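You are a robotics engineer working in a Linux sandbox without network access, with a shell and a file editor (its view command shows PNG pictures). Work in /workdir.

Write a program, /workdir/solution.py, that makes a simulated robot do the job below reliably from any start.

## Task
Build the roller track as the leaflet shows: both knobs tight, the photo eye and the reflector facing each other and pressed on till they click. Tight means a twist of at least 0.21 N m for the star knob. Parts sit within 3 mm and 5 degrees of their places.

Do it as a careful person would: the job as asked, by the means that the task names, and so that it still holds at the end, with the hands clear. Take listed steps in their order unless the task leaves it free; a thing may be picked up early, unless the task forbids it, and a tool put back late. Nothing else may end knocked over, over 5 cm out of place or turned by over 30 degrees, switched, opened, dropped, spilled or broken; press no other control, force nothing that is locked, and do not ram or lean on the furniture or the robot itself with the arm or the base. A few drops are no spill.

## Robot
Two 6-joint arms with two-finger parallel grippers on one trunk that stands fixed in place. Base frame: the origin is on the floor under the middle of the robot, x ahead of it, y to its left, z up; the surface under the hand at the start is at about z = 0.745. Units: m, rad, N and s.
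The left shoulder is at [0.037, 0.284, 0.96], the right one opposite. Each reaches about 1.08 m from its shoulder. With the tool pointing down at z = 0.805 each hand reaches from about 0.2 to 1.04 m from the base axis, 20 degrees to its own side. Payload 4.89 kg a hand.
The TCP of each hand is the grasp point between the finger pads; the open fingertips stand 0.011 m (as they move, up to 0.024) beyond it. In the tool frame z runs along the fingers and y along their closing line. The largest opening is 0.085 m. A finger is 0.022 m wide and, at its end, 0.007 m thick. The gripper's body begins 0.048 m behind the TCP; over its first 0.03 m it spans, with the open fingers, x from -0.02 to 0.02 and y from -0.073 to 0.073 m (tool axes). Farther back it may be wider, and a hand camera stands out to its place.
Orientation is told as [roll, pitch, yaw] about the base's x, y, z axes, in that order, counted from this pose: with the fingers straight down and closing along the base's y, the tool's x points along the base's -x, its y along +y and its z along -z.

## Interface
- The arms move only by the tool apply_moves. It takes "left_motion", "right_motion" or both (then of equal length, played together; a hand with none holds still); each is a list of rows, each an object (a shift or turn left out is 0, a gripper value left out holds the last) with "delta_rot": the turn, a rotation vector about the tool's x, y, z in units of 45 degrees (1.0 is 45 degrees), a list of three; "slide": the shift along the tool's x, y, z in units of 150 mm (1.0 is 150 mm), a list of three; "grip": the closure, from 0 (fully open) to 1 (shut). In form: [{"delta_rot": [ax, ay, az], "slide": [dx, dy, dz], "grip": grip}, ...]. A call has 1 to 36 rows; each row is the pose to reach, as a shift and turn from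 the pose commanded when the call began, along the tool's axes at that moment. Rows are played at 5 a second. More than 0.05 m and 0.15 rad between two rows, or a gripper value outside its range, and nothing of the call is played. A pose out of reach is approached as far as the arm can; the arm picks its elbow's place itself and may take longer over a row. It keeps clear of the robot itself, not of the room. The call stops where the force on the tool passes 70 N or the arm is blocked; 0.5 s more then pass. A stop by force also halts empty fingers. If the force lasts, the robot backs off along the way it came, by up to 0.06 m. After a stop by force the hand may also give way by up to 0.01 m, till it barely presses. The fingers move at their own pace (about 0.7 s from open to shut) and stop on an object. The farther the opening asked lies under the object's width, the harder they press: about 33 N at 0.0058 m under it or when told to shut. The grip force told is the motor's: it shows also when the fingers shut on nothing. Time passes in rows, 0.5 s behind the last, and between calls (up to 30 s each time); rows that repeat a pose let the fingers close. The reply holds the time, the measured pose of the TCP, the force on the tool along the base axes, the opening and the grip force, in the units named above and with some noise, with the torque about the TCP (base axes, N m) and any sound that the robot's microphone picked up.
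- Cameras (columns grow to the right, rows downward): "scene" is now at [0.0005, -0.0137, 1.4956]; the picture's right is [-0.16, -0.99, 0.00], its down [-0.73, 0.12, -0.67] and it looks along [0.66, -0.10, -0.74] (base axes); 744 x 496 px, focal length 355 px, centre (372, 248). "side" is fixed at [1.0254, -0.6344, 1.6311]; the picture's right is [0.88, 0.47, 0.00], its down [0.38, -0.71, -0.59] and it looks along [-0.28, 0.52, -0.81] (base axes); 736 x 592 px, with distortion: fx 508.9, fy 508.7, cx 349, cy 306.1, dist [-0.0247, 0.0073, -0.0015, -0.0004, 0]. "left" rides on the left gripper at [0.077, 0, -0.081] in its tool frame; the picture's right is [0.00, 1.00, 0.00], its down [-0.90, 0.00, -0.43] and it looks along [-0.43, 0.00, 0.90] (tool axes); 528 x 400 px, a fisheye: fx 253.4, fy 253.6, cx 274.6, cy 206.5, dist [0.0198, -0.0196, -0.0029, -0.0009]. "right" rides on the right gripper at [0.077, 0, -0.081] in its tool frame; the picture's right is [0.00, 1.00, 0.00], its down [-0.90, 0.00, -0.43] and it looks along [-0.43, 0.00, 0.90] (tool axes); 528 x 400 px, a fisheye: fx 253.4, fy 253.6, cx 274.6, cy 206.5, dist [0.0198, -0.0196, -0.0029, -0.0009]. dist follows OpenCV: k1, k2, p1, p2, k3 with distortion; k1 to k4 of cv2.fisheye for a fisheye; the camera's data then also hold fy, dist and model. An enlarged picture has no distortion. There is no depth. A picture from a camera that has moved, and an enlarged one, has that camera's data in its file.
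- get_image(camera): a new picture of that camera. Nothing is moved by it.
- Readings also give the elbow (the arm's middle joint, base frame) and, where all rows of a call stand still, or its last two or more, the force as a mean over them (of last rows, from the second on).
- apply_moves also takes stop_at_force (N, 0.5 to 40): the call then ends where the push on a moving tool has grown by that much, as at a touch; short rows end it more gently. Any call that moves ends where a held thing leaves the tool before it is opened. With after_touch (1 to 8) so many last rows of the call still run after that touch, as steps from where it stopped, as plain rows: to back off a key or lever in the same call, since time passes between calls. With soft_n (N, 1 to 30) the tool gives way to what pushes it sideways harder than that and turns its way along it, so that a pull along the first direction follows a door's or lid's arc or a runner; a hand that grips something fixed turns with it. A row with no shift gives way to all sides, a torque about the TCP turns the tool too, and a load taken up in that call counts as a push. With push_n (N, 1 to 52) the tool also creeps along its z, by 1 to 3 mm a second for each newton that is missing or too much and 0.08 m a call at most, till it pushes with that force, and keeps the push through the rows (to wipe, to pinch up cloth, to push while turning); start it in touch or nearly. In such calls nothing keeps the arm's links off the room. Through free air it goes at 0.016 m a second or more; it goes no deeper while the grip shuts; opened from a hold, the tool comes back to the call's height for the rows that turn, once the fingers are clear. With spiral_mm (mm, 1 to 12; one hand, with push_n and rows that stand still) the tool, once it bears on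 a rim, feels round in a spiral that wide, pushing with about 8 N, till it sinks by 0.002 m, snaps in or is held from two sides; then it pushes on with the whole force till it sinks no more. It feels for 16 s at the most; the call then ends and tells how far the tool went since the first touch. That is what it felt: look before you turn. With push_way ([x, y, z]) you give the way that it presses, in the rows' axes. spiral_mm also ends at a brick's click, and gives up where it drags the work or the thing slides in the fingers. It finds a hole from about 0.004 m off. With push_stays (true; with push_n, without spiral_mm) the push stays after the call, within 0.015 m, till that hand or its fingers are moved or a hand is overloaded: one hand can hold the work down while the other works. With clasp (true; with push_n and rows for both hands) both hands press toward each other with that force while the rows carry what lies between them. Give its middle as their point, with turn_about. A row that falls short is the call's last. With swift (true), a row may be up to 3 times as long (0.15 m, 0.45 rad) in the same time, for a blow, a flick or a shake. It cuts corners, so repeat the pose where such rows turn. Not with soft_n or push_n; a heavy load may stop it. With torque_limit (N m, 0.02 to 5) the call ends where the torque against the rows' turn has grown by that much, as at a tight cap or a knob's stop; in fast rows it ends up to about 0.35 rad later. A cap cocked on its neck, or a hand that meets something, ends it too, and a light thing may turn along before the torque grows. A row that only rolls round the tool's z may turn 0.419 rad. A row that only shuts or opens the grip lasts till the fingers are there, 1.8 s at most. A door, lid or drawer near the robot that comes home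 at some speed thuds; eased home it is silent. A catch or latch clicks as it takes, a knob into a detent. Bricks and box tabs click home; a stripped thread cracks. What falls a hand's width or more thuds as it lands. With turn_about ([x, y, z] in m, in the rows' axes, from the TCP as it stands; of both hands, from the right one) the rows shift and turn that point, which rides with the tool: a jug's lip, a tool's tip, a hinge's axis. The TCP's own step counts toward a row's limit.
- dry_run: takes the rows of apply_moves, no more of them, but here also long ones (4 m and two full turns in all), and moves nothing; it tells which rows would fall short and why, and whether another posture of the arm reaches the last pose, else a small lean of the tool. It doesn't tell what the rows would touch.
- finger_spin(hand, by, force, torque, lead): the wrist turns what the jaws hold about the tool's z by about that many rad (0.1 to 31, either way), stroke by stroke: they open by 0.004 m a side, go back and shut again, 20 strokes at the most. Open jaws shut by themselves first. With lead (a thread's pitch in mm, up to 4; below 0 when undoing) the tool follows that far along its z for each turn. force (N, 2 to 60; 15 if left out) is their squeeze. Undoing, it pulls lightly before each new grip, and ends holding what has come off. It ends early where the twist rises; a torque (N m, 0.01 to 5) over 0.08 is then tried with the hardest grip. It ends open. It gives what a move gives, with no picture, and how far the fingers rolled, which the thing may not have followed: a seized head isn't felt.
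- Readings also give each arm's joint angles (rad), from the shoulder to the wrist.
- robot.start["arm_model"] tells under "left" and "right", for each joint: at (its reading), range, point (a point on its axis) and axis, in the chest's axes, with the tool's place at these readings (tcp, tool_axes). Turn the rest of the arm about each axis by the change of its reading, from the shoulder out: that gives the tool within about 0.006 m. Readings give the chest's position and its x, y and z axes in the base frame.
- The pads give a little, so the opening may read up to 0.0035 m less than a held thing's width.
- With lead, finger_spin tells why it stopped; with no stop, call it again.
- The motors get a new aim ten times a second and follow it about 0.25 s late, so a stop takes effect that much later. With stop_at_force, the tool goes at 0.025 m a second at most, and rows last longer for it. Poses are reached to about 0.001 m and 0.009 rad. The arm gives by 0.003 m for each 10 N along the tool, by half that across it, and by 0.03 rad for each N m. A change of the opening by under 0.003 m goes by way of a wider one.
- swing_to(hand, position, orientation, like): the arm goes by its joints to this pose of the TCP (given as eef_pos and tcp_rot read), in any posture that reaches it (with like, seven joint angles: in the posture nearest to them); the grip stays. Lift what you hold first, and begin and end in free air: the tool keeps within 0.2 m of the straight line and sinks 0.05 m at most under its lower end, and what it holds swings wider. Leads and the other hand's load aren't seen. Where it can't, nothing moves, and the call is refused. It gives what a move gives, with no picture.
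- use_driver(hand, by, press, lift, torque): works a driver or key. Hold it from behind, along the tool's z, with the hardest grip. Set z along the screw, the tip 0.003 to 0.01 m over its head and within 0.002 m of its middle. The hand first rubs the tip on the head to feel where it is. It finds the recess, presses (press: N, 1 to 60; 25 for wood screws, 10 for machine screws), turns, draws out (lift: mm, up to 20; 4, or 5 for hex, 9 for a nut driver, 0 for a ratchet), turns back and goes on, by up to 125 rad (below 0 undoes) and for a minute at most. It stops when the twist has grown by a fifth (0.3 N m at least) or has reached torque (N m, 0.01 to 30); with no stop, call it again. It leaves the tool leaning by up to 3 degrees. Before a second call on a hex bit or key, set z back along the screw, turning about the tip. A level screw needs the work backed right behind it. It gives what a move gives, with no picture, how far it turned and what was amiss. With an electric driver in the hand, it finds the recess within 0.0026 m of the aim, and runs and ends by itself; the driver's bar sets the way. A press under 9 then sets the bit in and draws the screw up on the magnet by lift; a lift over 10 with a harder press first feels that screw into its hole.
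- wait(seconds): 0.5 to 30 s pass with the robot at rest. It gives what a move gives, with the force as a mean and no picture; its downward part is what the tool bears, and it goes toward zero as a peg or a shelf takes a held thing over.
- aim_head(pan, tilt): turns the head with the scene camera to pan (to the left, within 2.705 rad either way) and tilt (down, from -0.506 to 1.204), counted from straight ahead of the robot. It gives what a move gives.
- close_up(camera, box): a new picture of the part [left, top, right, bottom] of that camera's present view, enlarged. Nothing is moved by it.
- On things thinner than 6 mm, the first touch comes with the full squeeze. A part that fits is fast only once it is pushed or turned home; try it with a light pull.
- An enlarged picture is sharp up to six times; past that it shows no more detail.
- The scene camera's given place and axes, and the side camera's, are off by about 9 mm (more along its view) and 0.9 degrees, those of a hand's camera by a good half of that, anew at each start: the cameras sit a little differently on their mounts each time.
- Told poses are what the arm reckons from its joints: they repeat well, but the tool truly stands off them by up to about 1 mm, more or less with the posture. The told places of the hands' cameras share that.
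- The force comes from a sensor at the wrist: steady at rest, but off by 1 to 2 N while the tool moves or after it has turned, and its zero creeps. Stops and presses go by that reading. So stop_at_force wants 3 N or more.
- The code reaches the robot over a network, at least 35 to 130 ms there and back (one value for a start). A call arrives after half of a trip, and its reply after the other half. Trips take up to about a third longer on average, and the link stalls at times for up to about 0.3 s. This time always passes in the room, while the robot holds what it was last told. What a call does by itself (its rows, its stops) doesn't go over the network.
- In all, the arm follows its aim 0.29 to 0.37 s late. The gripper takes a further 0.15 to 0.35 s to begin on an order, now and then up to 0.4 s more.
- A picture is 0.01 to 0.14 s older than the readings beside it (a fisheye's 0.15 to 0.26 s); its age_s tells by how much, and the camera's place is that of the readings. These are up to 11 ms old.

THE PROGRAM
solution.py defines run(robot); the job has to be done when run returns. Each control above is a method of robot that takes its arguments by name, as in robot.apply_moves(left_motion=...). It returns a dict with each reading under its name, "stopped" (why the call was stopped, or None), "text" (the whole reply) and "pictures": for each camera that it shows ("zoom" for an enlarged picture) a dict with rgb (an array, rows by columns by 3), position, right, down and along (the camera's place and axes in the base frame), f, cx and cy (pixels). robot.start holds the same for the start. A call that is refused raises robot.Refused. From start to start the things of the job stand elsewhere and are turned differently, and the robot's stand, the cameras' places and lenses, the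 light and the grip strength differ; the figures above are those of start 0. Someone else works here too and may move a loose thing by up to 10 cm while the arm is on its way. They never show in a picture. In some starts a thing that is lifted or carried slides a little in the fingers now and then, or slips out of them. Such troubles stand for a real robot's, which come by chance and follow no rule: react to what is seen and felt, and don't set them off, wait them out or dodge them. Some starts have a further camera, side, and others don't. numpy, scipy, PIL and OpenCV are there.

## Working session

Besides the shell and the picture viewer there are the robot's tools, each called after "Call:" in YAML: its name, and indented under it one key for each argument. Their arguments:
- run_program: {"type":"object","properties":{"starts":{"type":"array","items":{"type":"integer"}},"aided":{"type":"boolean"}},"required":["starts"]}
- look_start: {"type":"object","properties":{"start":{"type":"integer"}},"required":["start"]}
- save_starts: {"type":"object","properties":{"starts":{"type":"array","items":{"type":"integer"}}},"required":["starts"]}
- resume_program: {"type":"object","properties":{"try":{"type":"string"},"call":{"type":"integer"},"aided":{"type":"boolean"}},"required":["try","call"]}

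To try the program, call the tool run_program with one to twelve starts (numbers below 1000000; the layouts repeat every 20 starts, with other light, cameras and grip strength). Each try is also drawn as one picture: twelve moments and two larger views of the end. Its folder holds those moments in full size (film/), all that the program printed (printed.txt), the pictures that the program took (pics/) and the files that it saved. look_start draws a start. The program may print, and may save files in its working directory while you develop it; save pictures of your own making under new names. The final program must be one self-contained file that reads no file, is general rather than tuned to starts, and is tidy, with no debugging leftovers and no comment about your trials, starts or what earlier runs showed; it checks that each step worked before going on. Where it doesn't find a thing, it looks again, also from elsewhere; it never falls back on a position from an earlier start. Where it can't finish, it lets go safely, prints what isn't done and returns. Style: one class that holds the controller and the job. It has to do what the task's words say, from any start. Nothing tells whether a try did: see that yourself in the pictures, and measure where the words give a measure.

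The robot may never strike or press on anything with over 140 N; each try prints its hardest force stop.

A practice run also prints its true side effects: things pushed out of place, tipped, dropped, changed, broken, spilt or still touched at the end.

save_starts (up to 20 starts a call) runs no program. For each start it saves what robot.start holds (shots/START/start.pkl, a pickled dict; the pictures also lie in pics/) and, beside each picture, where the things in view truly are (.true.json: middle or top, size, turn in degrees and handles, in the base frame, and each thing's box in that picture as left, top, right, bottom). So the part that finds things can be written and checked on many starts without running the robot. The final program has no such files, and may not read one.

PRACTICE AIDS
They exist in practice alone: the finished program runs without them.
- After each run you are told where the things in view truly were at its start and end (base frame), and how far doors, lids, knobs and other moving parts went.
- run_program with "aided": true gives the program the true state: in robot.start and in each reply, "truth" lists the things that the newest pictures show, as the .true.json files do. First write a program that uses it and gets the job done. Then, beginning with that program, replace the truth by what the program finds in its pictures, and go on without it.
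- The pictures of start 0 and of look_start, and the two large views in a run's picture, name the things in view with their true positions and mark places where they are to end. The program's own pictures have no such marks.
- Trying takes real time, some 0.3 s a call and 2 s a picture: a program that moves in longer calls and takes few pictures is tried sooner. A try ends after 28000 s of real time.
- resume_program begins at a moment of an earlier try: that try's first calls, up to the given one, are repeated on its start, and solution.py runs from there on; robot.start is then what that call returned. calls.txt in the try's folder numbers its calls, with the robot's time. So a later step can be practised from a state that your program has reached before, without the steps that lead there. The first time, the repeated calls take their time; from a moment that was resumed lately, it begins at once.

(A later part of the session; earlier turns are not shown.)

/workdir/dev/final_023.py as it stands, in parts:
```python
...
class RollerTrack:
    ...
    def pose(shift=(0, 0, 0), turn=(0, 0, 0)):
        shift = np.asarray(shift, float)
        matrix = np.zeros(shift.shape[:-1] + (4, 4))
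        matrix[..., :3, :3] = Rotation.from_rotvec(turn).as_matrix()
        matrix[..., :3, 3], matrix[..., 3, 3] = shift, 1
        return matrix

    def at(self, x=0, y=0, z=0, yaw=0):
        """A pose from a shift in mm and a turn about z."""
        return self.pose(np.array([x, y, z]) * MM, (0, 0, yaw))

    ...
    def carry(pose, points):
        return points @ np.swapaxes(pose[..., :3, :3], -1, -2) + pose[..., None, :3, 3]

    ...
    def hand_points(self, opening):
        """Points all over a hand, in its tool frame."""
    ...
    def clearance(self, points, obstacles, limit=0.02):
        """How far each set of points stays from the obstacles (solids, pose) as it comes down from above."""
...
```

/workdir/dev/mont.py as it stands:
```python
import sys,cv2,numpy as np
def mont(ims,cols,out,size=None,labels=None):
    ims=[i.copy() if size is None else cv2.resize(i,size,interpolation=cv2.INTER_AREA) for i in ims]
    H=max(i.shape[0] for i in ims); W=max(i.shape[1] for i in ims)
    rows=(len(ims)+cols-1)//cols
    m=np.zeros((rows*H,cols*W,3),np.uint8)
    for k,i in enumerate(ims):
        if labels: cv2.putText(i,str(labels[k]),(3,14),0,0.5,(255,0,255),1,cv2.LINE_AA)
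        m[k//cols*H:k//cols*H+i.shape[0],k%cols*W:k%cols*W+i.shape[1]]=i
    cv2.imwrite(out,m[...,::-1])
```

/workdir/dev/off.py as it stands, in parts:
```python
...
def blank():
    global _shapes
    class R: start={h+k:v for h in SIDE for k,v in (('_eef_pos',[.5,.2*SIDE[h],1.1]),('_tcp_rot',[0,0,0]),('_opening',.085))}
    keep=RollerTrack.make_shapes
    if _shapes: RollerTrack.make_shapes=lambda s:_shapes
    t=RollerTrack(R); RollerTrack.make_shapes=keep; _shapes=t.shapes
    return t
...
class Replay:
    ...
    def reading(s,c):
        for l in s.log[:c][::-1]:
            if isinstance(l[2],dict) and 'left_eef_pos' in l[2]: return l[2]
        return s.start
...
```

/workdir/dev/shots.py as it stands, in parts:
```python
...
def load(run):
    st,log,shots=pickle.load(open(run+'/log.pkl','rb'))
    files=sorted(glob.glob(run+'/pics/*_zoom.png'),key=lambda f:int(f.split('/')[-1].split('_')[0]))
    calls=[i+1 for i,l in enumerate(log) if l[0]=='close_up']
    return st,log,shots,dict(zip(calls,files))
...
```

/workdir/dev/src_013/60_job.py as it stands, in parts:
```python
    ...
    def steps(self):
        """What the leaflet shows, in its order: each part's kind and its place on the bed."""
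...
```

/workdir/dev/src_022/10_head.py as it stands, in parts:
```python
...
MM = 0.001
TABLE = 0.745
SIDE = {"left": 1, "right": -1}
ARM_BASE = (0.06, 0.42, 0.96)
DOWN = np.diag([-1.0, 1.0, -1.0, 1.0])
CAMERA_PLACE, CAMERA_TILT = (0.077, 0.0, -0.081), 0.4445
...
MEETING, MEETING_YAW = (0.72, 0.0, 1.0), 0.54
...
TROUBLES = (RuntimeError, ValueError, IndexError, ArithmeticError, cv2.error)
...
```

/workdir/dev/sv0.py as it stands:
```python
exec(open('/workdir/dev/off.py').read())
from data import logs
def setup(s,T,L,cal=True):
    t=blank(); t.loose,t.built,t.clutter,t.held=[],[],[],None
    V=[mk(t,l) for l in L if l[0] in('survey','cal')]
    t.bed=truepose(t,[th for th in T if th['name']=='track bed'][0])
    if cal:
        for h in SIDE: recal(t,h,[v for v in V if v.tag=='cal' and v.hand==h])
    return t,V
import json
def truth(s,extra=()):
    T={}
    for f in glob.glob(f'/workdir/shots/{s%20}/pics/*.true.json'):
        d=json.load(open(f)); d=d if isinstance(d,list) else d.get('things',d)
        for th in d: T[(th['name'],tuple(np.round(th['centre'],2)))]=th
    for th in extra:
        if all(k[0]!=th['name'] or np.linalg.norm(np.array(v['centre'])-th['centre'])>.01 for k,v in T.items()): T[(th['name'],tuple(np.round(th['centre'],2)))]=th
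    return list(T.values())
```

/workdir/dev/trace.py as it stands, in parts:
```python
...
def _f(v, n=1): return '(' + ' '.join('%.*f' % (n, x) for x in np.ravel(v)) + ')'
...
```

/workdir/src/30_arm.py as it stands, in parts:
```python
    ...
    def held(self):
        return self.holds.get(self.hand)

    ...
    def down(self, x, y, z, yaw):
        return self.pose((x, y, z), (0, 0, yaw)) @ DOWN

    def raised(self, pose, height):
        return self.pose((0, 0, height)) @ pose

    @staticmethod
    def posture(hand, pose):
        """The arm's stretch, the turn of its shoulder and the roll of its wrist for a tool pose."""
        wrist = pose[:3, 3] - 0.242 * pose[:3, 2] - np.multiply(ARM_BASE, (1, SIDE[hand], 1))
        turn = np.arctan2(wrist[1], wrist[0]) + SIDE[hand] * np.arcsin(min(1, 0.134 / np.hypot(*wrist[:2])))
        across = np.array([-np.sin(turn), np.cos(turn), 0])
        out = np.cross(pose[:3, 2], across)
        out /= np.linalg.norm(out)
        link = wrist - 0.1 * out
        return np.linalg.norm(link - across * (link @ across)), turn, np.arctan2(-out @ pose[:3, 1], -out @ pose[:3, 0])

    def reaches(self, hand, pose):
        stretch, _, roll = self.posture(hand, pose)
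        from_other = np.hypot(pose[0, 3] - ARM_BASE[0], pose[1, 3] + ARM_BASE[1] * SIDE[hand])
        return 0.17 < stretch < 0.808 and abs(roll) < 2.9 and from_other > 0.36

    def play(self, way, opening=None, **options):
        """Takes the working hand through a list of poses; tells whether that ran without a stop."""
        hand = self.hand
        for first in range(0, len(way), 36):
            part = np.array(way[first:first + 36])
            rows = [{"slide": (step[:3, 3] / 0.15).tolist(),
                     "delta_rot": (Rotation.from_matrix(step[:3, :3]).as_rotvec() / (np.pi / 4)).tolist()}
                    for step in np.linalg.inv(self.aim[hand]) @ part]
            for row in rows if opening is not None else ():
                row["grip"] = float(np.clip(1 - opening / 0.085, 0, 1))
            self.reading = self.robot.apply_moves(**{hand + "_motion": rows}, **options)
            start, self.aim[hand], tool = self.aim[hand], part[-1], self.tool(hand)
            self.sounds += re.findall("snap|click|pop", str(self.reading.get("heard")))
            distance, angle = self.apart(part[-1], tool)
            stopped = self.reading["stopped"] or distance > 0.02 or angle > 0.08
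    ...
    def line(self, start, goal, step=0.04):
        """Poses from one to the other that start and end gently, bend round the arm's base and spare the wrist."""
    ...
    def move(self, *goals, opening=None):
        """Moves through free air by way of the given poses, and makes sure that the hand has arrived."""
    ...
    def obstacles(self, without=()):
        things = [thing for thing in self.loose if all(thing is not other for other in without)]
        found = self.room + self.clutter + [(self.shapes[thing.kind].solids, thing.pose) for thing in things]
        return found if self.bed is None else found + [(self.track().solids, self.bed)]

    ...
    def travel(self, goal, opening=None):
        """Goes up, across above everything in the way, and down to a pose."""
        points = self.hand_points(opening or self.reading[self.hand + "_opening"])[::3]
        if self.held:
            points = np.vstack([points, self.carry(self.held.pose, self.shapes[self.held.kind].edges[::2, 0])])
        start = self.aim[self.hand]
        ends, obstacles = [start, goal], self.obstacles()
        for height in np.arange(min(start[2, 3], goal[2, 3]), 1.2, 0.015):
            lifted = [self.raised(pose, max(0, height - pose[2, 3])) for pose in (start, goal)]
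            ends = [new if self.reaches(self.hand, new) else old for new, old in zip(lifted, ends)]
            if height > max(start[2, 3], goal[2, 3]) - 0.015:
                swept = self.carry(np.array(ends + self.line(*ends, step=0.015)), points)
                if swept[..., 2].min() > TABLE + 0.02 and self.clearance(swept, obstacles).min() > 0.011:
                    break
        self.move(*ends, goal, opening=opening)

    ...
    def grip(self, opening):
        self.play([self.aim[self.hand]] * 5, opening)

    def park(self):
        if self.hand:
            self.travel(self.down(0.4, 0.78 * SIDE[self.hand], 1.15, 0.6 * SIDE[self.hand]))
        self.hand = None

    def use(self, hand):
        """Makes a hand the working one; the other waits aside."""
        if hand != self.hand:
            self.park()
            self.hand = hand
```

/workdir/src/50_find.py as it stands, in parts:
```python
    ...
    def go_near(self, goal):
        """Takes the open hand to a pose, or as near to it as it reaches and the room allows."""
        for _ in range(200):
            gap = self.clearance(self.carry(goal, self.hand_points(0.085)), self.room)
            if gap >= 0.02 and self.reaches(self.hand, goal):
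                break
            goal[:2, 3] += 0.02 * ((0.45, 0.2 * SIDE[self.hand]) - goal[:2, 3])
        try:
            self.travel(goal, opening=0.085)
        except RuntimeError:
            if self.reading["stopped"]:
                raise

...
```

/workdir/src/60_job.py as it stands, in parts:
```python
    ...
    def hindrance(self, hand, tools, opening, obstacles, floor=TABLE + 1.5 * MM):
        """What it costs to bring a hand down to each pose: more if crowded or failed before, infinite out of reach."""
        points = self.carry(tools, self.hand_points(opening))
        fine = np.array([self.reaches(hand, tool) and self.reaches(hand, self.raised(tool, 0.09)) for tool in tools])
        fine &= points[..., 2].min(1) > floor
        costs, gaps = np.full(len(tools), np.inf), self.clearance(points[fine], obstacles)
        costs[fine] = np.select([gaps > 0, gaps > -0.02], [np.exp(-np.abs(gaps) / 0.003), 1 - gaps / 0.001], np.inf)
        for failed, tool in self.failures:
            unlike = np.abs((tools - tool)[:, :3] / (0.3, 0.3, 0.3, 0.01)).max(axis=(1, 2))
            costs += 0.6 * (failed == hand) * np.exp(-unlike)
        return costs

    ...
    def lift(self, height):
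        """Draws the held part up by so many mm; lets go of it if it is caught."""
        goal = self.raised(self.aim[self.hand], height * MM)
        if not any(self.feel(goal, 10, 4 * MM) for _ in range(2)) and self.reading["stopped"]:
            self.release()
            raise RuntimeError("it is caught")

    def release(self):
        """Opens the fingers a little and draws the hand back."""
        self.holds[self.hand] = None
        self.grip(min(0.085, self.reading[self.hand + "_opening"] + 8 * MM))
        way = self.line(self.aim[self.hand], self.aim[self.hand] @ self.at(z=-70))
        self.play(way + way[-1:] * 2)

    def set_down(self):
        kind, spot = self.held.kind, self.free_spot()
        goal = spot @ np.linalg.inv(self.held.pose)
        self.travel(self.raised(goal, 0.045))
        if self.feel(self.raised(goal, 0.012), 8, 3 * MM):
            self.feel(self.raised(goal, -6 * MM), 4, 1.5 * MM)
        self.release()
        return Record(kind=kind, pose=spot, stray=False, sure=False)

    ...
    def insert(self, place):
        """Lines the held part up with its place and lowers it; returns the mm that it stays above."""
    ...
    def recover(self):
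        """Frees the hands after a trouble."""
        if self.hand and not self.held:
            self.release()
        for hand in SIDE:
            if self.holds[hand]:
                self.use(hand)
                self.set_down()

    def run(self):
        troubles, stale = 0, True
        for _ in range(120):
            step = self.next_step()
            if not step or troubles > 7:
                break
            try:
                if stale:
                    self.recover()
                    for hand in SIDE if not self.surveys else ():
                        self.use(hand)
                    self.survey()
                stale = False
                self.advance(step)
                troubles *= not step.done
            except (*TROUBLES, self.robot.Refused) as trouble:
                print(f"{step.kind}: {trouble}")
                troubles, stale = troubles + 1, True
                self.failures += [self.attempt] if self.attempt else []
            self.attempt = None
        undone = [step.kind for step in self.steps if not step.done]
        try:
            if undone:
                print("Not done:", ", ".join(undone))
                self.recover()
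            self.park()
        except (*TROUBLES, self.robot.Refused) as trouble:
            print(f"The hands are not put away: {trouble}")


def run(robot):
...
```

View /tmp/m.png

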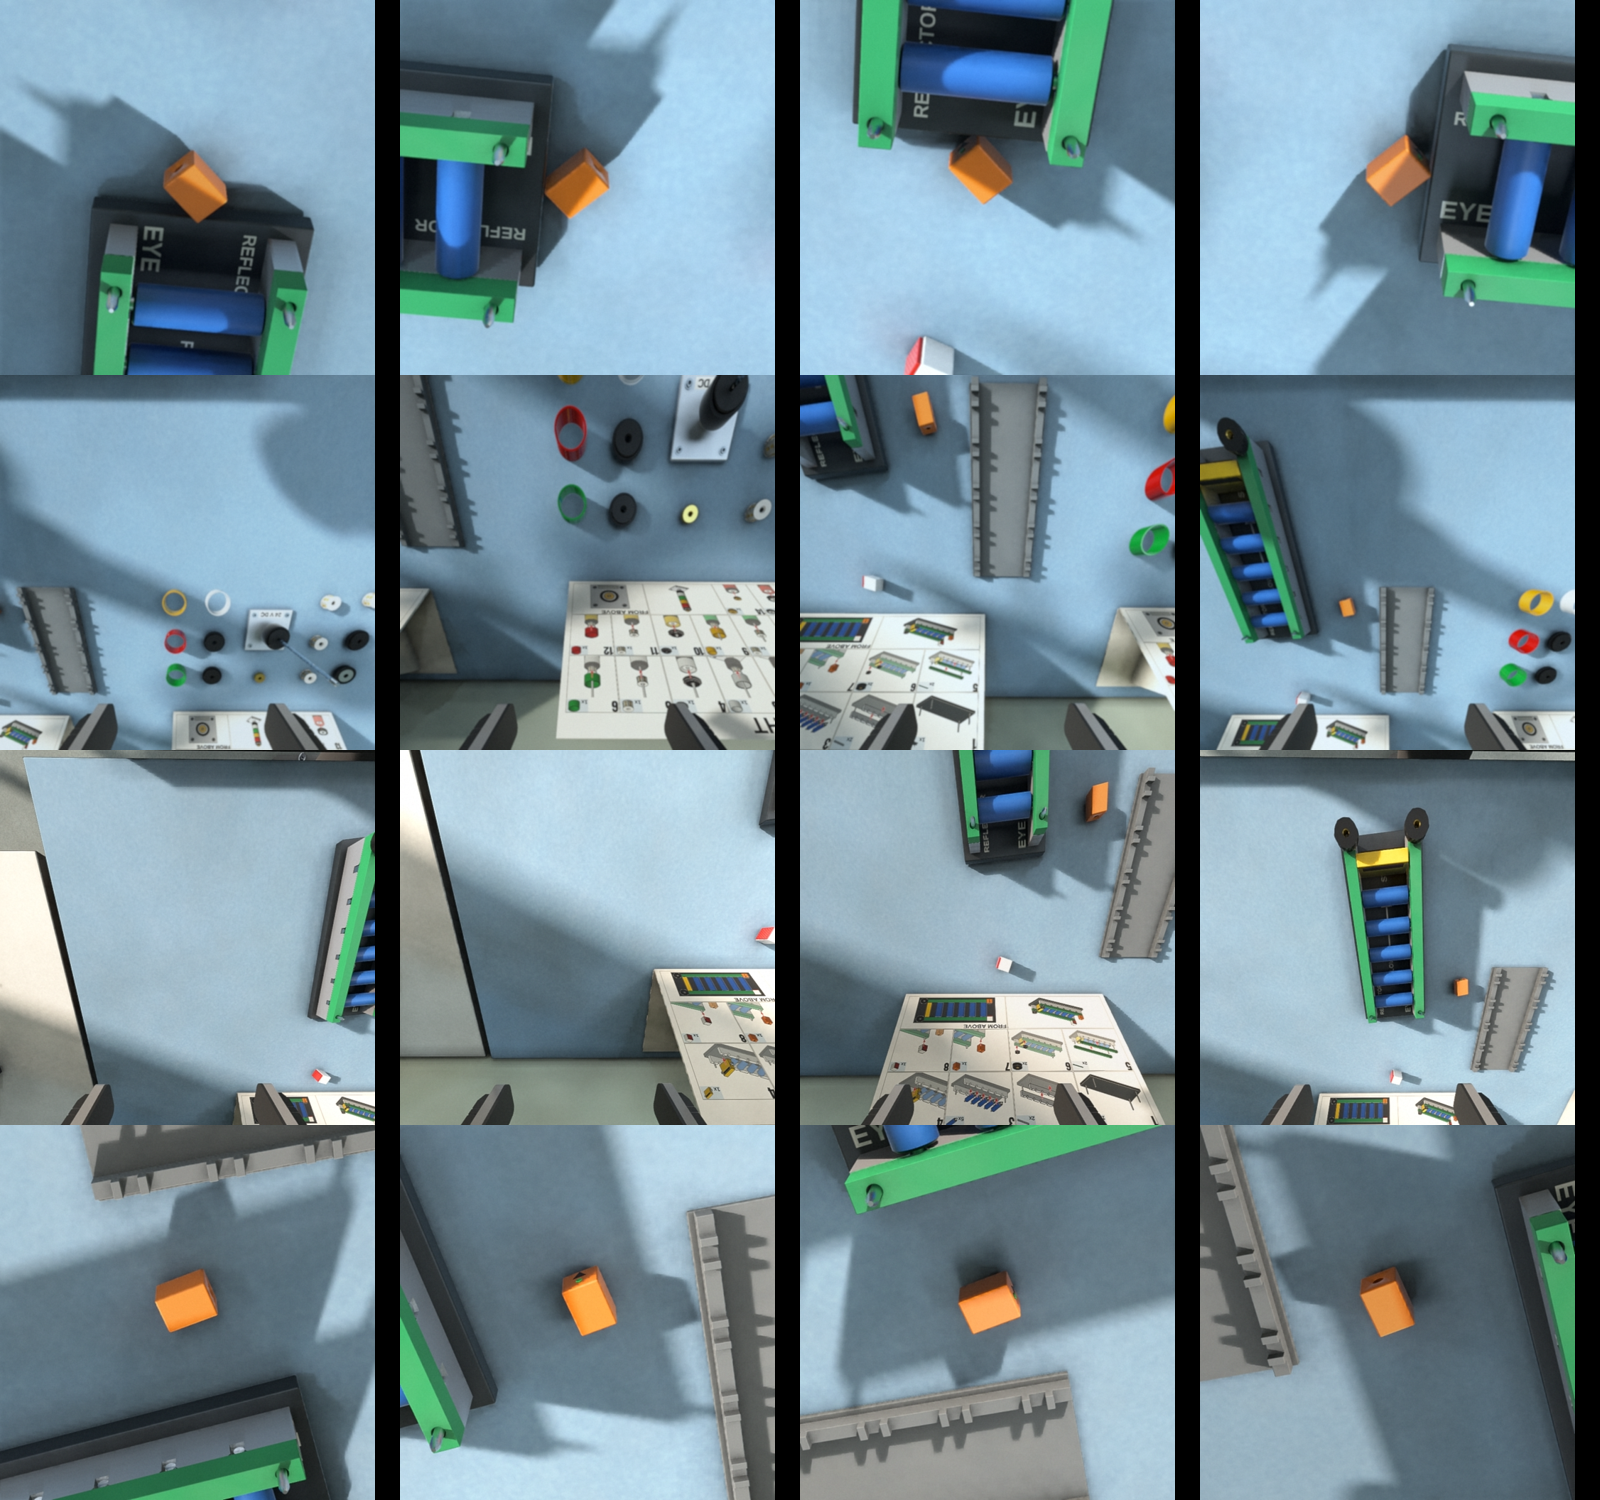

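View /workdir/runs/023_start97/film/11_1477s.png

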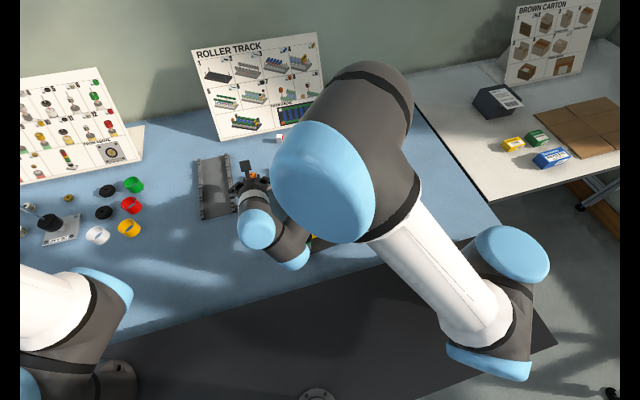

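```bash
cd /workdir; ls dev; cat dev/build.py; cat dev/off.py; ls dev/x_*; python3 - <<'EOF'
import pickle,glob
f=sorted(glob.glob('shots/*/start.pkl'))[0]
s=pickle.load(open(f,'rb'))
import pprint
pprint.pprint(s['arm_model']['right'],width=160)
print(s['right_eef_pos'], s['right_elbow'])
EOF
```

```text
aided.py
base.py
build.py
collect.py
data.py
ev.py
exp1.py
final_023.py
first.py
geo.py
ins.py
mont.py
off.py
plans.py
rec.py
recb.py
shots.py
smoke.py
sol_013.py
src_013
src_017
src_019
src_022
sv0.py
trace.py
vis0.py
x_drop.py
x_jam.py
x_knob.py
"""build.py final | dev [extra.py ...]"""
import sys,glob
src=''.join(open(f).read() for f in sorted(glob.glob('/workdir/src/*.py')))
if sys.argv[1]!='final':
    src+=open('/workdir/dev/trace.py').read().replace('#EXTRA#',''.join(open('/workdir/dev/'+f).read() for f in sys.argv[2:]))
compile(src,'solution.py','exec'); open('/workdir/solution.py','w').write(src); print(len(src.split('\n')),'lines')
"""offline helpers"""
import sys,glob,pickle,time,os
sys.path.insert(0,'/workdir/dev')
import numpy as np, cv2
from mont import mont
np.set_printoptions(suppress=True,precision=2,linewidth=200)
src=''.join(open(f).read() for f in sorted(glob.glob('/workdir/src/*.py')))
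exec(compile(src,'/tmp/all.py','exec')); open('/tmp/all.py','w').write(src)
_shapes=None
def blank():
    global _shapes
    class R: start={h+k:v for h in SIDE for k,v in (('_eef_pos',[.5,.2*SIDE[h],1.1]),('_tcp_rot',[0,0,0]),('_opening',.085))}
    keep=RollerTrack.make_shapes
    if _shapes: RollerTrack.make_shapes=lambda s:_shapes
    t=RollerTrack(R); RollerTrack.make_shapes=keep; _shapes=t.shapes
    return t
def mk(t,l):
    t.reading=l[4]; v=t.make_view(l[1],l[3]['pictures']['zoom']); v.tag=l[0]; return v
def draw(t,v,fits,crop=None,size=400,fingers=False):
    im=v.tone.clip(0,255).astype(np.uint8)
    P=[t.project(v,t.carry(f.pose,q.points)) for f in fits if f for q in f.sights if q.view is v]
    lo,hi=np.zeros(2),v.size.astype(float)
    if crop and P:
        A=np.vstack(P); c=(A.min(0)+A.max(0))/2; r=(A.max(0)-A.min(0)).max()/2*crop; lo,hi=c-r,c+r
    k=size/(hi-lo).max(); im=cv2.warpAffine(im,np.array([[k,0,-lo[0]*k],[0,k,-lo[1]*k]]),(size,size),flags=cv2.INTER_CUBIC)
    for p in P:
        for u in (p-lo)*k: cv2.circle(im,(int(u[0]*16),int(u[1]*16)),8,(255,0,0),-1,cv2.LINE_AA,4)
    if fingers:
        for s in v.fingers[:1]+v.fingers[3:]:
            h=cv2.convexHull(((t.project(v,t.carry(v.tool,s.corners))-lo)*k).clip(-5000,5000).astype(np.int32)); cv2.polylines(im,[h],True,(255,255,0),1)
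    return im
KIND={'track bed':'bed','side frame':'frame','guide rail':'rail','conveyor roller':'roller','end stop':'stop','star knob':'knob','photo eye':'eye','reflector':'reflector','roller cradle':'cradle'}
def truepose(t,th):
    k=KIND[th['name']]; yaw=np.radians(th['yaw']); c=np.array(th['centre'])
    if k in('roller','stop','eye'): yaw+=np.pi/2
    if k=='reflector': yaw-=np.pi/2
    T=t.pose([c[0],c[1],c[2] if k=='roller' else TABLE],(0,0,yaw))
    if k=='eye': T=T@t.at(-2.5)
    if k=='reflector': T=T@t.at(-1.5)
    return T
from shots import load
class Replay:
    """views of a dev run, by call number"""
    def __init__(s,run):
        s.dir=glob.glob('/workdir/runs/'+run+'*')[0]; s.start,s.log,s.shots,s.pic=load(s.dir)
    def reading(s,c):
        for l in s.log[:c][::-1]:
            if isinstance(l[2],dict) and 'left_eef_pos' in l[2]: return l[2]
        return s.start
    def view(s,t,c):
        t.reading=s.reading(c); p=dict(s.log[c-1][2]['pictures']['zoom']); p['rgb']=cv2.imread(s.pic[c])[...,::-1]
        return t.make_view(s.log[c-1][1]['camera'],p)
def f(v,n=1): return '(' + ' '.join('%.*f' % (n, x) for x in np.ravel(v)) + ')'
def p6(T): return f(T[:3, 3] * 1000) + f(np.degrees(Rotation.from_matrix(T[:3, :3]).as_rotvec()), 2)
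def recal(t,hand,views):
    it=iter(views); t.hand=hand; t.look_from=lambda *a:next(it); t.calibrate(); del t.look_from
def old_state(p):
    """a controller from a problem of run 013"""
    t=blank(); t.mount=dict(p['mount']); t.table_tint=dict(p['tint']); t.bed=p['bed']; t.hand=p['hand']
    for st in t.steps[:len(p['built'])]: st.done=True
    t.loose=[Record(kind=x[0],pose=x[1],sure=True,stray=False) if isinstance(x,tuple) else Record(kind=x.kind,pose=x.pose,sure=True,stray=False) for x in p['loose']]
    return t
def state(R,i):
    """a controller from a snapshot of a dev run"""
    if not hasattr(R,'states'): R.states=pickle.load(open(R.dir+'/states.pkl','rb'))
    tag,call,blob,truth=R.states[i]; keep,a=pickle.loads(blob); t=blank(); t.__dict__.update(keep)
    if t.table is not None: t.table=np.unpackbits(t.table)[:t.grid[...,0].size].reshape(t.grid.shape[:2])>0
    t.reading=R.reading(call); return t,tag,call,a,truth
dev/x_drop.py
dev/x_jam.py
dev/x_knob.py
{'at': [-0.03334, 0.17349, 0.0, 1.47812, 1.65213, 1.5701, -0.03351],
 'axis': [[0.0, 0.0, 1.0],
          [0.0333, 0.9994, 0.0],
          [0.0, 0.0, 0.0],
          [0.0333, 0.9994, 0.0],
          [-0.0333, -0.9994, 0.0],
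          [-0.9994, 0.0333, -0.0005],
          [0.0005, 0.0006, -1.0]],
 'point': [[0.06, -0.42, 0.0],
           [0.0646, -0.2821, 0.0],
           [0.0646, -0.2821, 0.0],
           [0.1335, -0.4154, 0.4186],
           [0.524, -0.4285, 0.387],
           [0.5283, -0.3015, 0.387],
           [0.6283, -0.3048, 0.287]],
 'range': [[-2.96706, 2.96706], [-1.65806, 1.95477], [0.0, 0.0], [0.03491, 2.86234], [-1.15192, 4.76475], [-2.96706, 2.96706], [-3.05433, 3.05433]],
 'slides': [False, False, False, False, False, False, False],
 'tcp': [0.6283, -0.3047, 0.145],
 'tool_axes': [[-1.0, -0.0002, -0.0005], [-0.0002, 1.0, 0.0006], [0.0005, 0.0006, -1.0]]}
[0.6283, -0.3046, 1.105] [0.134, -0.415, 1.3789]
```

```bash
cd /workdir; cat dev/trace.py; cat dev/x_drop.py; cat dev/x_knob.py; cat dev/plans.py | head -50
```

```text
# ---------------------------------------------------------------- dev wrapper (not in the final file)
import pickle as _pk, time as _tm, re as _re, traceback as _tb
_OUT = None
def _say(*a):
    print(*a, file=_OUT, flush=True)
def _f(v, n=1): return '(' + ' '.join('%.*f' % (n, x) for x in np.ravel(v)) + ')'
def _p6(T): return _f(T[:3, 3] * 1000) + _f(np.degrees(Rotation.from_matrix(T[:3, :3]).as_rotvec()), 2)
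class _Proxy:
    def __init__(s, robot):
        s.r = robot; s.start = robot.start; s.Refused = robot.Refused; s.log = []; s.t = None; s.truth = robot.start.get('truth')
    def __getattr__(s, name):
        def call(**kw):
            try: r = getattr(s.r, name)(**kw)
            except s.Refused as e:
                s.log.append((name, kw, str(e))); _say('#%d REFUSED' % len(s.log), name, e); raise
            q = dict(r); q['pictures'] = {k: {a: b for a, b in p.items() if a != 'rgb'} for k, p in (r.get('pictures') or {}).items()}
            s.log.append((name, kw, q))
            if r.get('truth'): s.truth = r['truth']
            h = s.t.hand
            if h and h + '_eef_pos' in r:
                opts = {k: v for k, v in kw.items() if 'motion' not in k and k != 'hand'}
                extra = [l for l in r['text'].split('\n') if not _re.match(r'(left|right)[_ ]|chest|head|time_s', l)]
                p = np.array(r[h + '_eef_pos']) * 1000 - (0, 0, 745)
                _say('  #%d' % len(s.log), h[0], '' if name == 'apply_moves' else name, opts or '', _f(p), 'F' + _f(r[h + '_force']), 'T' + _f(r[h + '_wrist_torque'], 2),
                     'o%.1f g%.0f' % (r[h + '_opening'] * 1000, r[h + '_grip_force']), ' | '.join(extra).replace("the force on the tool changed by as much as was asked; the commanded pose now lies on the row's line, as far along as the tool got", 'FORCE')[:400])
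            return r
        return call
import copy as _cp
class _Dev(RollerTrack):
    shots = []
    states = []
    quiet = 0
    def snap(s, tag, *a):
        keep = {k: getattr(s, k) for k in ('mount', 'table_tint', 'steps', 'holds', 'hand', 'bed', 'room', 'clutter', 'loose', 'failures', 'aim', 'surveys', 'told_mount', 'foreign', 'trail')}
        keep['table'] = None if s.table is None else np.packbits(s.table)
        s.states.append((tag, len(s.robot.log), _pk.dumps((keep, a)), s.robot.truth))
    def find(s, *a, **k):
        s.quiet += 1
        try: return super().find(*a, **k)
        finally: s.quiet -= 1
    def recognise(s, views, kind, point, expected=None):
        s.snap('recognise', kind, point, expected); s.quiet += 1; c0 = _tm.process_time()
        try: r = super().recognise(views, kind, point, expected)
        finally: s.quiet -= 1
        _say('  recognised', kind, 'cpu %.0f' % (_tm.process_time() - c0), r and (_p6(r.pose), 'up', _f(r.pose[2, :3], 2), 'e%.2f c%.2f m%.2f n%d' % (r.edge, r.colour, r.merit, r.count)), s.true(kind, point))
        if r: s.overlay(kind, r)
        return r
    def true(s, kind, point):
        T = [x for x in s.robot.truth or () if kind in x['name'] and 'cradle' not in x['name']]
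        if not T: return ''
        x = min(T, key=lambda x: np.linalg.norm(np.array(x['centre']) - point))
        return 'TRUE %s yaw %s tilt %s' % (_f(np.array(x['centre']) * 1000), x['yaw'], x.get('tilt'))
    def free_spot(s):
        s.snap('free_spot'); s.quiet += 1; c0 = _tm.process_time()
        try: r = super().free_spot()
        finally: s.quiet -= 1
        _say('  spot', _p6(r), 'cpu %.0f' % (_tm.process_time() - c0)); return r
    def plan(s, kind, *a):
        p = super().plan(kind, *a)
        if p and not s.quiet: _say('plan', kind, p.hand, _p6(p.thing.pose), _p6(p.grasp), 'o%.0f c%.2f' % (p.opening * 1000, p.cost), '' if p.onward else 'RELAY')
        return p
    def plan_rescue(s, thing):
        p = super().plan_rescue(thing)
        if p and not s.quiet: _say('plan_rescue', thing.kind, p.hand, _p6(thing.pose @ p.grasp), 'w%.0f o%.0f c%.2f' % (p.width * 1000, p.opening * 1000, p.cost), 'up', p.up, 'handed' * p.handed, 'onward' * bool(p.onward))
        return p
    def make_view(s, *a):
        v = super().make_view(*a); v.call = len(s.robot.log); return v
    def overlay(s, name, r):
        for q in r.sights: s.shots.append((q.view.call, name, s.project(q.view, s.carry(r.pose, q.points)).astype(np.float32), r.edge, r.colour))
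    def fit(s, views, shape, guess, spread, *a, **k):
        r = RollerTrack.fit(s, views, shape, guess, spread, *a, **k)
        name = ([n for n, v in s.shapes.items() if v is shape] + ['track'])[0]
        if s.quiet: return r
        if r is None: _say('    fit', name, None)
        else:
            _say('    fit', name, 'd' + _p6(np.linalg.inv(guess) @ r.pose), 'e%.2f c%.2f m%.2f n%d' % (r.edge, r.colour, r.merit, r.count))
            s.overlay(name, r)
        return r
def _traced(name):
    def method(s, *a, **k):
        _say('>', name, *[x if isinstance(x, (str, int, float)) else getattr(x, 'kind', '') for x in a], 't=%.0f' % s.reading['time_s'])
        if name in ('survey', 'check', 'advance', 'insert', 'rescue'): s.snap(name, *a)
        try:
            r = getattr(super(_Dev, s), name)(*a, **k)
            if name == 'lower': _say('< LEFT', s.held.kind, '%.1f' % r)
            if name == 'survey':
                _say('< bed', _p6(s.bed), [_p6(np.linalg.inv(s.told_mount) @ s.mount[h]) for h in SIDE], 'clutter', len(s.clutter))
                for t in s.loose: _say('<   ', t.kind, _p6(t.pose), 'STRAY' * bool(t.stray))
            return r
        except Exception as e:
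            _say('!', name, repr(e)); raise
    return method
for _n in ('survey', 'calibrate', 'approach', 'take', 'insert', 'lower', 'set_down', 'tighten', 'press_on', 'check', 'examine', 'rescue', 'resume', 'hand_over', 'search', 'recover', 'advance', 'audit', 'tap'):
    if hasattr(RollerTrack, _n): setattr(_Dev, _n, _traced(_n))
_MAIN = _Dev
#EXTRA#
def run(robot):
    global _OUT
    _OUT = open('dev.txt', 'w'); p = _Proxy(robot); t = _MAIN(p); p.t = t; t0 = _tm.time(); c0 = _tm.process_time()
    try: t.run()
    except Exception:
        _say(_tb.format_exc()); print('CRASH', _tb.format_exc()[-300:])
    import resource; _say('real %.0f s cpu %.0f s calls %d rss %d' % (_tm.time() - t0, _tm.process_time() - c0, len(p.log), resource.getrusage(0).ru_maxrss // 1024))
    st = dict(robot.start); st['pictures'] = {}
    _pk.dump((st, p.log, t.shots), open('log.pkl', 'wb')); _pk.dump(t.states, open('states.pkl', 'wb'))
import os as _os
class _Exp(_Dev):
    """practice only: lets chosen parts fall during a carry, to exercise the recovery"""
    PLAN = None
    def __init__(s, robot):
        super().__init__(robot)
        s.rng = np.random.default_rng(int(abs(robot.start['left_eef_pos'][0] * 1e4 + robot.start['right_eef_pos'][1] * 1e6 + robot.start['pictures']['scene']['position'][0] * 1e7)))
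        s.drops = set(s.rng.choice(14, _DROPS, replace=False, p=np.array(_WEIGHTS) / sum(_WEIGHTS)).tolist()); s.armed = None
        _say('DROPS', s.drops)
    def insert(s, place):
        i = [k for k, st in enumerate(s.steps) if not st.done][0]
        if i in s.drops:
            s.drops.discard(i); s.armed = s.rng.choice(['carry', 'carry', 'over', 'low'], p=_WHERE)
        return super().insert(place)
    def play(s, way, opening=None, **o):
        if s.armed and s.held:
            kind = s.armed
            if kind == 'low' and 'stop_at_force' not in o: return super().play(way, opening, **o)
            s.armed = None
            n = len(way); k = {'carry': int(n * s.rng.uniform(0.3, 0.85)), 'over': n - 1, 'low': 0}[kind]
            first = max(0, k - 28)
            if first: super().play(way[:first], opening)
            part = np.array(way[first:k + 4]); hand = s.hand
            rows = [{"slide": (st[:3, 3] / 0.15).tolist(), "delta_rot": (Rotation.from_matrix(st[:3, :3]).as_rotvec() / (np.pi / 4)).tolist()} for st in np.linalg.inv(s.aim[hand]) @ part]
            rows += [dict(rows[-1])] * 3
            for r in rows[max(0, k - first - 2):]: r['grip'] = float(np.clip(1 - (s.held.width + 0.012) / 0.085, 0, 1))
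            _say('DROP', s.held.kind, kind, _p6(way[k]))
            s.reading = s.robot.apply_moves(**{hand + '_motion': rows}); s.aim[hand] = s.tool(hand)
            s.trail = way[k][:2, 3].copy(); s.holds[hand] = None
            raise RuntimeError('it slipped out of the fingers (practice)')
        return super().play(way, opening, **o)
_DROPS, _WEIGHTS, _WHERE = 4, [2, 2, .8, .8, .8, .8, .8, 3, 2, 2, 1.5, 1.5, 2, 2], [.25, .25, .35, .15]
_MAIN = _Exp
class _Exp(_Dev):
    def run(s):
        s.hand = 'right'
        s.feel(s.raised(s.aim['right'], -0.012), 5, 1.5 * MM)
        print('fast', s.tighten(6)); s.release()
_MAIN = _Exp
exec(open('/workdir/dev/sv0.py').read())
from multiprocessing import Pool
def one(s):
    t=blank(); T=truth(s); t0=time.time()
    if os.path.exists(f'/tmp/sv{s}.pkl'): t.mount,t.bed,t.loose,t.room,t.clutter,t.table=pickle.load(open(f'/tmp/sv{s}.pkl','rb'))
    else:
        t.bed=[truepose(t,th) for th in T if th['name']=='track bed'][0]; t.table=np.ones(t.grid.shape[:2],bool)
        t.loose=[Record(kind=KIND[th['name']],pose=truepose(t,th)) for th in T if KIND.get(th['name'],'bed')!='bed']
    out=[]; t.hand='right'
    for kind,place in t.steps():
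        for k in range(3):
            p=t.plan(kind,place,[x for x in t.loose if x.kind==kind])
            if p is None: out.append(kind[:3]+':NONE'); break
            t.hand=p.hand; t.loose=[x for x in t.loose if x is not p.thing]
            lean=np.degrees(np.arccos(-p.grasp[2,2].clip(-1,1)))
            out.append(p.hand[0]+('%.1f'%p.cost)+('^%.0f'%lean if lean>1 else '')+('R' if p.turn is None else ''))
            if p.turn is not None: break
            t.held=Record(kind=kind,width=p.width,pose=np.linalg.inv(p.grasp)); t.loose.append(Record(kind=kind,pose=t.free_spot(place))); t.held=None
        t.built.append((kind,place))
    return '%2d %s %.0fs'%(s,' '.join(out),time.time()-t0)
for l in Pool(2).imap(one,range(20)): print(l)
```

```bash
cd /workdir; python3 - <<'EOF'
def sub(path, old, new):
    s=open(path).read()
    assert s.count(old)==1, (path, old, s.count(old))
    open(path,'w').write(s.replace(old,new))
a='src/30_arm.py'
s=open(a).read()
i=s.index('    @staticmethod\n    def posture'); j=s.index('    def play(')
s=s[:i]+'''    @staticmethod
    def wrist(hand, tools):
        """The middles of the wrist's three joints, from the tool back, and the shoulder's turn, for tool poses."""
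        last = tools[..., :3, 3] - 0.242 * tools[..., :3, 2]
        x, y = last[..., 0] - ARM_BASE[0], last[..., 1] - ARM_BASE[1] * SIDE[hand]
        turn = np.arctan2(y, x) + SIDE[hand] * np.arcsin(np.minimum(1, 0.134 / np.hypot(x, y)))
        across = np.stack([-np.sin(turn), np.cos(turn), 0 * turn], axis=-1)
        out = np.cross(tools[..., :3, 2], across)
        middle = last - 0.1 * out / np.linalg.norm(out, axis=-1, keepdims=True)
        return last, middle, middle + 0.134 * SIDE[hand] * across, turn

    def posture(self, hand, tools):
        """The arm's stretch, the turn of its shoulder and the roll of its wrist for tool poses."""
        last, middle, first, turn = self.wrist(hand, tools)
        x, y, _ = np.einsum("...i,...ij->j...", middle - last, tools[..., :3, :3])
        return np.linalg.norm(first - np.multiply(ARM_BASE, (1, SIDE[hand], 1)), axis=-1), turn, np.arctan2(y, x)

    def reaches(self, hand, tools):
        stretch, _, roll = self.posture(hand, tools)
        from_other = np.hypot(tools[..., 0, 3] - ARM_BASE[0], tools[..., 1, 3] + ARM_BASE[1] * SIDE[hand])
        return (stretch > 0.17) & (stretch < 0.808) & (np.abs(roll) < 2.9) & (from_other > 0.36)

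    def leeway(self, hand, tools, points, obstacles):
        """How far the wrist and some points of the tool's frame stay from the obstacles at each tool pose."""
        last, middle, first, _ = self.wrist(hand, tools)
        joints = np.stack([last, middle, (middle + first) / 2, first], axis=-2)
        wrist = np.minimum(self.clearance(joints, obstacles, 0.1), joints[..., 2].min(-1) - TABLE) - WRIST_RADIUS
        return np.minimum(wrist, self.clearance(self.carry(tools, points), obstacles))

'''+s[j:]
open(a,'w').write(s)
sub('src/10_head.py','ARM_BASE = (0.06, 0.42, 0.96)\n','ARM_BASE, WRIST_RADIUS = (0.06, 0.42, 0.96), 0.062\n')
sub(a,'''                swept = self.carry(np.array(ends + self.line(*ends, step=0.015)), points)
                if swept[..., 2].min() > TABLE + 0.02 and self.clearance(swept, obstacles).min() > 0.011:
                    break
''','''                way = np.array(ends + self.line(*ends, step=0.015))
                high = self.carry(way, points)[..., 2].min() > TABLE + 0.02
                if high and self.leeway(self.hand, way, points, obstacles).min() > 0.011:
                    break
''')
f='src/50_find.py'
sub(f,'''            gap = self.clearance(self.carry(goal, self.hand_points(0.085)), self.room)
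            if gap >= 0.02 and self.reaches(self.hand, goal):
''','''            gap = self.leeway(self.hand, goal, self.hand_points(0.085), self.room)
            if gap > 0.019 and self.reaches(self.hand, goal):
''')
j='src/60_job.py'
sub(j,'''        points = self.carry(tools, self.hand_points(opening))
        fine = np.array([self.reaches(hand, tool) and self.reaches(hand, self.raised(tool, 0.09)) for tool in tools])
        fine &= points[..., 2].min(1) > floor
        costs, gaps = np.full(len(tools), np.inf), self.clearance(points[fine], obstacles)
''','''        points = self.hand_points(opening)
        fine = self.reaches(hand, tools) & self.reaches(hand, self.raised(tools, 0.09))
        fine &= (tools[:, 2, :3] @ points.T).min(1) + tools[:, 2, 3] > floor
        costs, gaps = np.full(len(tools), np.inf), self.leeway(hand, tools[fine], points, obstacles)
''')
sub(j,'''        """Opens the fingers a little and draws the hand back."""
        self.holds[self.hand] = None
        self.grip(min(0.085, self.reading[self.hand + "_opening"] + 8 * MM))
        way = self.line(self.aim[self.hand], self.aim[self.hand] @ self.at(z=-70))
''','''        """Opens the fingers a little and draws the hand back; a hand that leans far goes up the way it came."""
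        self.holds[self.hand] = None
        self.grip(min(0.085, self.reading[self.hand + "_opening"] + 8 * MM))
        aim = self.aim[self.hand]
        way = self.line(aim, self.raised(aim, 0.07) if -0.8 < aim[2, 2] < -0.3 else aim @ self.at(z=-70))
''')
sub(j,'''        goal = spot @ np.linalg.inv(self.held.pose)
        self.travel(self.raised(goal, 0.045))
''','''        goal = spot @ np.linalg.inv(self.held.pose)
        self.attempt = self.hand, goal
        self.travel(self.raised(goal, 0.045))
''')
sub(j,'''                self.use(hand)
                self.set_down()
''','''                self.use(hand)
                self.lift(40)
                self.set_down()
''')
sub(j,'''        try:
            if undone:
                print("Not done:", ", ".join(undone))
                self.recover()
            self.park()
        except (*TROUBLES, self.robot.Refused) as trouble:
            print(f"The hands are not put away: {trouble}")
''','''        if undone:
            print("Not done:", ", ".join(undone))
        for action in (self.recover, self.park) if undone else (self.park,):
            try:
                action()
            except (*TROUBLES, self.robot.Refused) as trouble:
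                print(f"Putting the hands away: {trouble}")
''')
EOF
cat > /tmp/t1.py <<'EOF'
import sys; sys.path.insert(0,'/workdir/dev')
from off import *
import importlib.util
spec=importlib.util.spec_from_file_location('old','/workdir/dev/final_023.py'); old=importlib.util.module_from_spec(spec); spec.loader.exec_module(old)
t=blank(); O=old.RollerTrack
rng=np.random.default_rng(0)
T=t.pose(rng.uniform((.2,-.7,.75),(1,.7,1.2),(2000,3)),rng.normal(0,.7,(2000,3)))@DOWN
for h in SIDE:
    a=np.array(t.posture(h,T)).T; b=np.array([O.posture(h,x) for x in T]); c=np.array([t.posture(h,x) for x in T])
    ok=np.hypot(*(t.wrist(h,T)[0][:,:2]-(0.06,0.42*SIDE[h])).T)>0.134
    print(h,np.abs(a-b)[ok].max(0),np.abs(a-c).max(), (t.reaches(h,T)!=np.array([O.reaches(O,h,x) for x in T])).sum())
print(np.array(t.wrist('right',t.down(.6283,-.3046,1.105,0))[:3]).round(4).tolist())
# the failing pose of start 97: eye upright at (0.515,0.032,0.827), hand leaning 60 deg, fingers outward
t.bed=t.pose((0.412,-0.11,TABLE),(0,0,np.radians(-174)))
for st in t.steps[:12]: st.done=True
for up in (0.10,0.082,0.06):
    tool=t.pose((0.515,0.032,TABLE+up))@t.pose(turn=(0,-np.pi/3,0))@DOWN
    print('z',tool[:3,2],[f(x*1000,0) for x in t.wrist('right',tool)[:3]], 'leeway',t.leeway('right',tool,t.hand_points(.022),t.obstacles())*1000, 'hand only',t.clearance(t.carry(tool,t.hand_points(.022)),t.obstacles())*1000)
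for h in SIDE:
    side=SIDE[h]; m=t.down(*MEETING,-side*(np.pi/2+MEETING_YAW))
    for a in np.linspace(0,1,5):
        tool=m@t.pose(turn=(-side*np.pi/2*a,0,0))
        print(h,a,[f(x*1000,0) for x in t.wrist(h,tool)[:3]])
EOF
OMP_NUM_THREADS=1 python3 /tmp/t1.py
```

```text
left [0. 0. 0.] 0.0 0
right [0. 0. 0.] 0.0 0
[[0.6283, -0.3046, 1.347], [0.5284, -0.3013, 1.347], [0.524, -0.4352, 1.347]]
z [ 0.87  0.   -0.5 ] ['(305 32 966)', '(261 -14 889)', '(358 -107 889)'] leeway -3.677382563376852 hand only 20.0
z [ 0.87  0.   -0.5 ] ['(305 32 948)', '(261 -14 871)', '(358 -107 871)'] leeway -21.677382563376867 hand only 20.0
z [ 0.87  0.   -0.5 ] ['(305 32 926)', '(261 -14 849)', '(358 -107 849)'] leeway -42.7935784137852 hand only 15.602162564132188
left 0.0 ['(720 0 1242)', '(628 38 1242)', '(679 162 1242)']
left 0.25 ['(641 48 1224)', '(554 82 1186)', '(603 206 1186)']
left 0.5 ['(573 88 1171)', '(506 113 1101)', '(553 238 1101)']
left 0.75 ['(528 115 1093)', '(491 128 1001)', '(536 254 1001)']
left 1.0 ['(512 124 1000)', '(512 124 900)', '(556 251 900)']
right 0.0 ['(720 0 1242)', '(628 -38 1242)', '(679 -162 1242)']
right 0.25 ['(641 -48 1224)', '(554 -82 1186)', '(603 -206 1186)']
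right 0.5 ['(573 -88 1171)', '(506 -113 1101)', '(553 -238 1101)']
right 0.75 ['(528 -115 1093)', '(491 -128 1001)', '(536 -254 1001)']
right 1.0 ['(512 -124 1000)', '(512 -124 900)', '(556 -251 900)']
```

```bash
cd /workdir; cat > dev/x_wrist.py <<'EOF'
class _Exp(_Dev):
    def run(s):
        r = s.reading
        print({k: r[k] for k in r if k.startswith('right') or k == 'stopped'}); print(r['text'][-400:])
        tool = s.tool('right')
        print('wrist', [_f(x * 1000) for x in s.wrist('right', tool)[:3]])
        s.hand = 'left'
        s.move(s.down(0.45, 0.45, 1.1, -1.57))
        for yaw, x in ((-1.57, 0.33), (-1.2, 0.2)):
            s.move(s.pose((x, 0.33, 0.93), (0, 0, yaw)) @ s.pose(turn=(0, -0.0, 0)) @ s.at(yaw=np.pi) @ s.pose(turn=(0, 0.0, 0)) @ DOWN if 0 else s.pose((x, 0.3, 0.9), (0, 0, yaw)) @ s.pose(turn=(0, -0.95, 0)) @ DOWN)
            s.robot.get_image(camera='left')
            s.robot.close_up(camera='left', box=[150, 60, 400, 310])
        s.hand = 'right'
        s.move(s.raised(s.aim['right'], 0.05))
        print('after', s.reading['right_eef_pos'], s.reading['stopped'])
_MAIN = _Exp
EOF
python3 dev/build.py dev x_wrist.py
```

```text
1536 lines
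```

Call:
resume_program:
  try: "023_start97"
  call: 386
  aided: true

```text
start 97: the program ran to its end; ended at 1473 s after 5 calls; force stops 0; side effects: track eye is still touched; picture: runs/024_start97/film.png
truly, at the start (base frame, m): track bed middle [0.411, -0.11, 0.788], turned -174.0 degrees; side frame middle [0.519, -0.263, 0.762], turned 4.0 degrees; guide rail middle [0.6, -0.364, 0.754], turned -178.0 degrees; side frame middle [0.684, -0.319, 0.762], turned 0.0 degrees; guide rail middle [0.508, -0.545, 0.754], turned 137.0 degrees; conveyor roller middle [0.414, 0.031, 0.757], turned 70.0 degrees; conveyor roller middle [0.419, 0.176, 0.757], turned -45.0 degrees; conveyor roller middle [0.697, 0.284, 0.757], turned 28.0 degrees; conveyor roller middle [0.319, 0.122, 0.757], turned -110.0 degrees; conveyor roller middle [0.652, 0.158, 0.761], turned -60.0 degrees; end stop middle [0.578, 0.054, 0.771], turned 70.0 degrees; star knob middle [0.708, -0.182, 0.753], turned 56.0 degrees; star knob middle [0.628, -0.155, 0.753], turned -52.0 degrees; photo eye middle [0.726, 0.038, 0.76], turned 109.0 degrees; reflector middle [0.723, -0.09, 0.76], turned -17.0 degrees; roller cradle middle [0.586, 0.158, 0.755], turned -90.0 degrees
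truly, at the end (base frame, m): track bed middle [0.412, -0.11, 0.788], turned -174.0 degrees; side frame middle [0.408, -0.065, 0.78], turned 6.0 degrees; guide rail middle [0.407, -0.064, 0.806], turned -174.0 degrees; side frame middle [0.417, -0.156, 0.78], turned 6.0 degrees; guide rail middle [0.417, -0.156, 0.806], turned -174.0 degrees; conveyor roller middle [0.475, -0.104, 0.791], turned -174.0 degrees; conveyor roller middle [0.433, -0.109, 0.791], turned -174.0 degrees; conveyor roller middle [0.392, -0.113, 0.791], turned 6.0 degrees; conveyor roller middle [0.517, -0.101, 0.791], turned 6.0 degrees; conveyor roller middle [0.35, -0.117, 0.791], turned -174.0 degrees; end stop middle [0.308, -0.121, 0.789], turned -174.0 degrees; star knob middle [0.28, -0.077, 0.823], turned 144.0 degrees; star knob middle [0.289, -0.168, 0.823], turned 99.0 degrees; photo eye middle [0.514, 0.026, 0.835], turned -90.0 degrees; reflector middle [0.723, -0.09, 0.76], turned -17.0 degrees; roller cradle middle [0.585, 0.158, 0.755], turned -90.0 degrees
{'stopped': 'stopped in row 25 (right hand): the arm was blocked (forearm on something outside); the commanded pose is now the measured one', 'right_eef_pos': [0.4962, 0.0257, 0.8469], 'right_tcp_rot': [0.012, 1.049, -3.133], 'right_force': [-2.1, 0.8, -5.7], 'right_wrist_torque': [-0.14, -0.76, -0.12], 'right_opening': 0.022, 'right_grip_force': 25.0, 'right_joint angles': [0.831, 0.773, 0.0, 2.056, 3.69, 2.269, -2.644], 'right_elbow': [0.255, -0.1959, 1.2638], "right joints allow a turn about the tool's z of": [5.585, -0.349]}
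joints allow a turn about the tool's z of: [5.585, -0.349]
the right forearm leant on something, up to 34 N
chest position: [-0.0001, 0.0001, 0.96]
chest axes: [[1.0, 0.0, 0.0001], [0.0, 1.0, 0.0001], [-0.0001, -0.0001, 1.0]]
head pan, tilt: [-0.291, 0.984]
stops so far: 1
stopped in row 25 (right hand): the arm was blocked (forearm on something outside); the commanded pose is now the measured one
wrist ['(286.4 26.8 967.5)', '(242.5 -21.3 891.6)', '(341.5 -111.6 891.6)']
CRASH ^^^^^^^^^^^^^^^^^^^^^^^^^^^^^^^^^^^^^^^^^^^^^^^^^^^^^^^^^^^^^^^^^^^^^^^^^^^^^^^^^^^^^^^^^^^^^^^^^^^^^^^^^^^^^^^^^^^^^^^^^^^^^^^^^^^^^^^^^^^^^^^^^^^^^^^^^^^^^^^^^^^^^^^^^^^^^^^^^^^^^^^
  File "solution.py", line 412, in move
    raise RuntimeError("a move fell short")
RuntimeError: a move fell short
```

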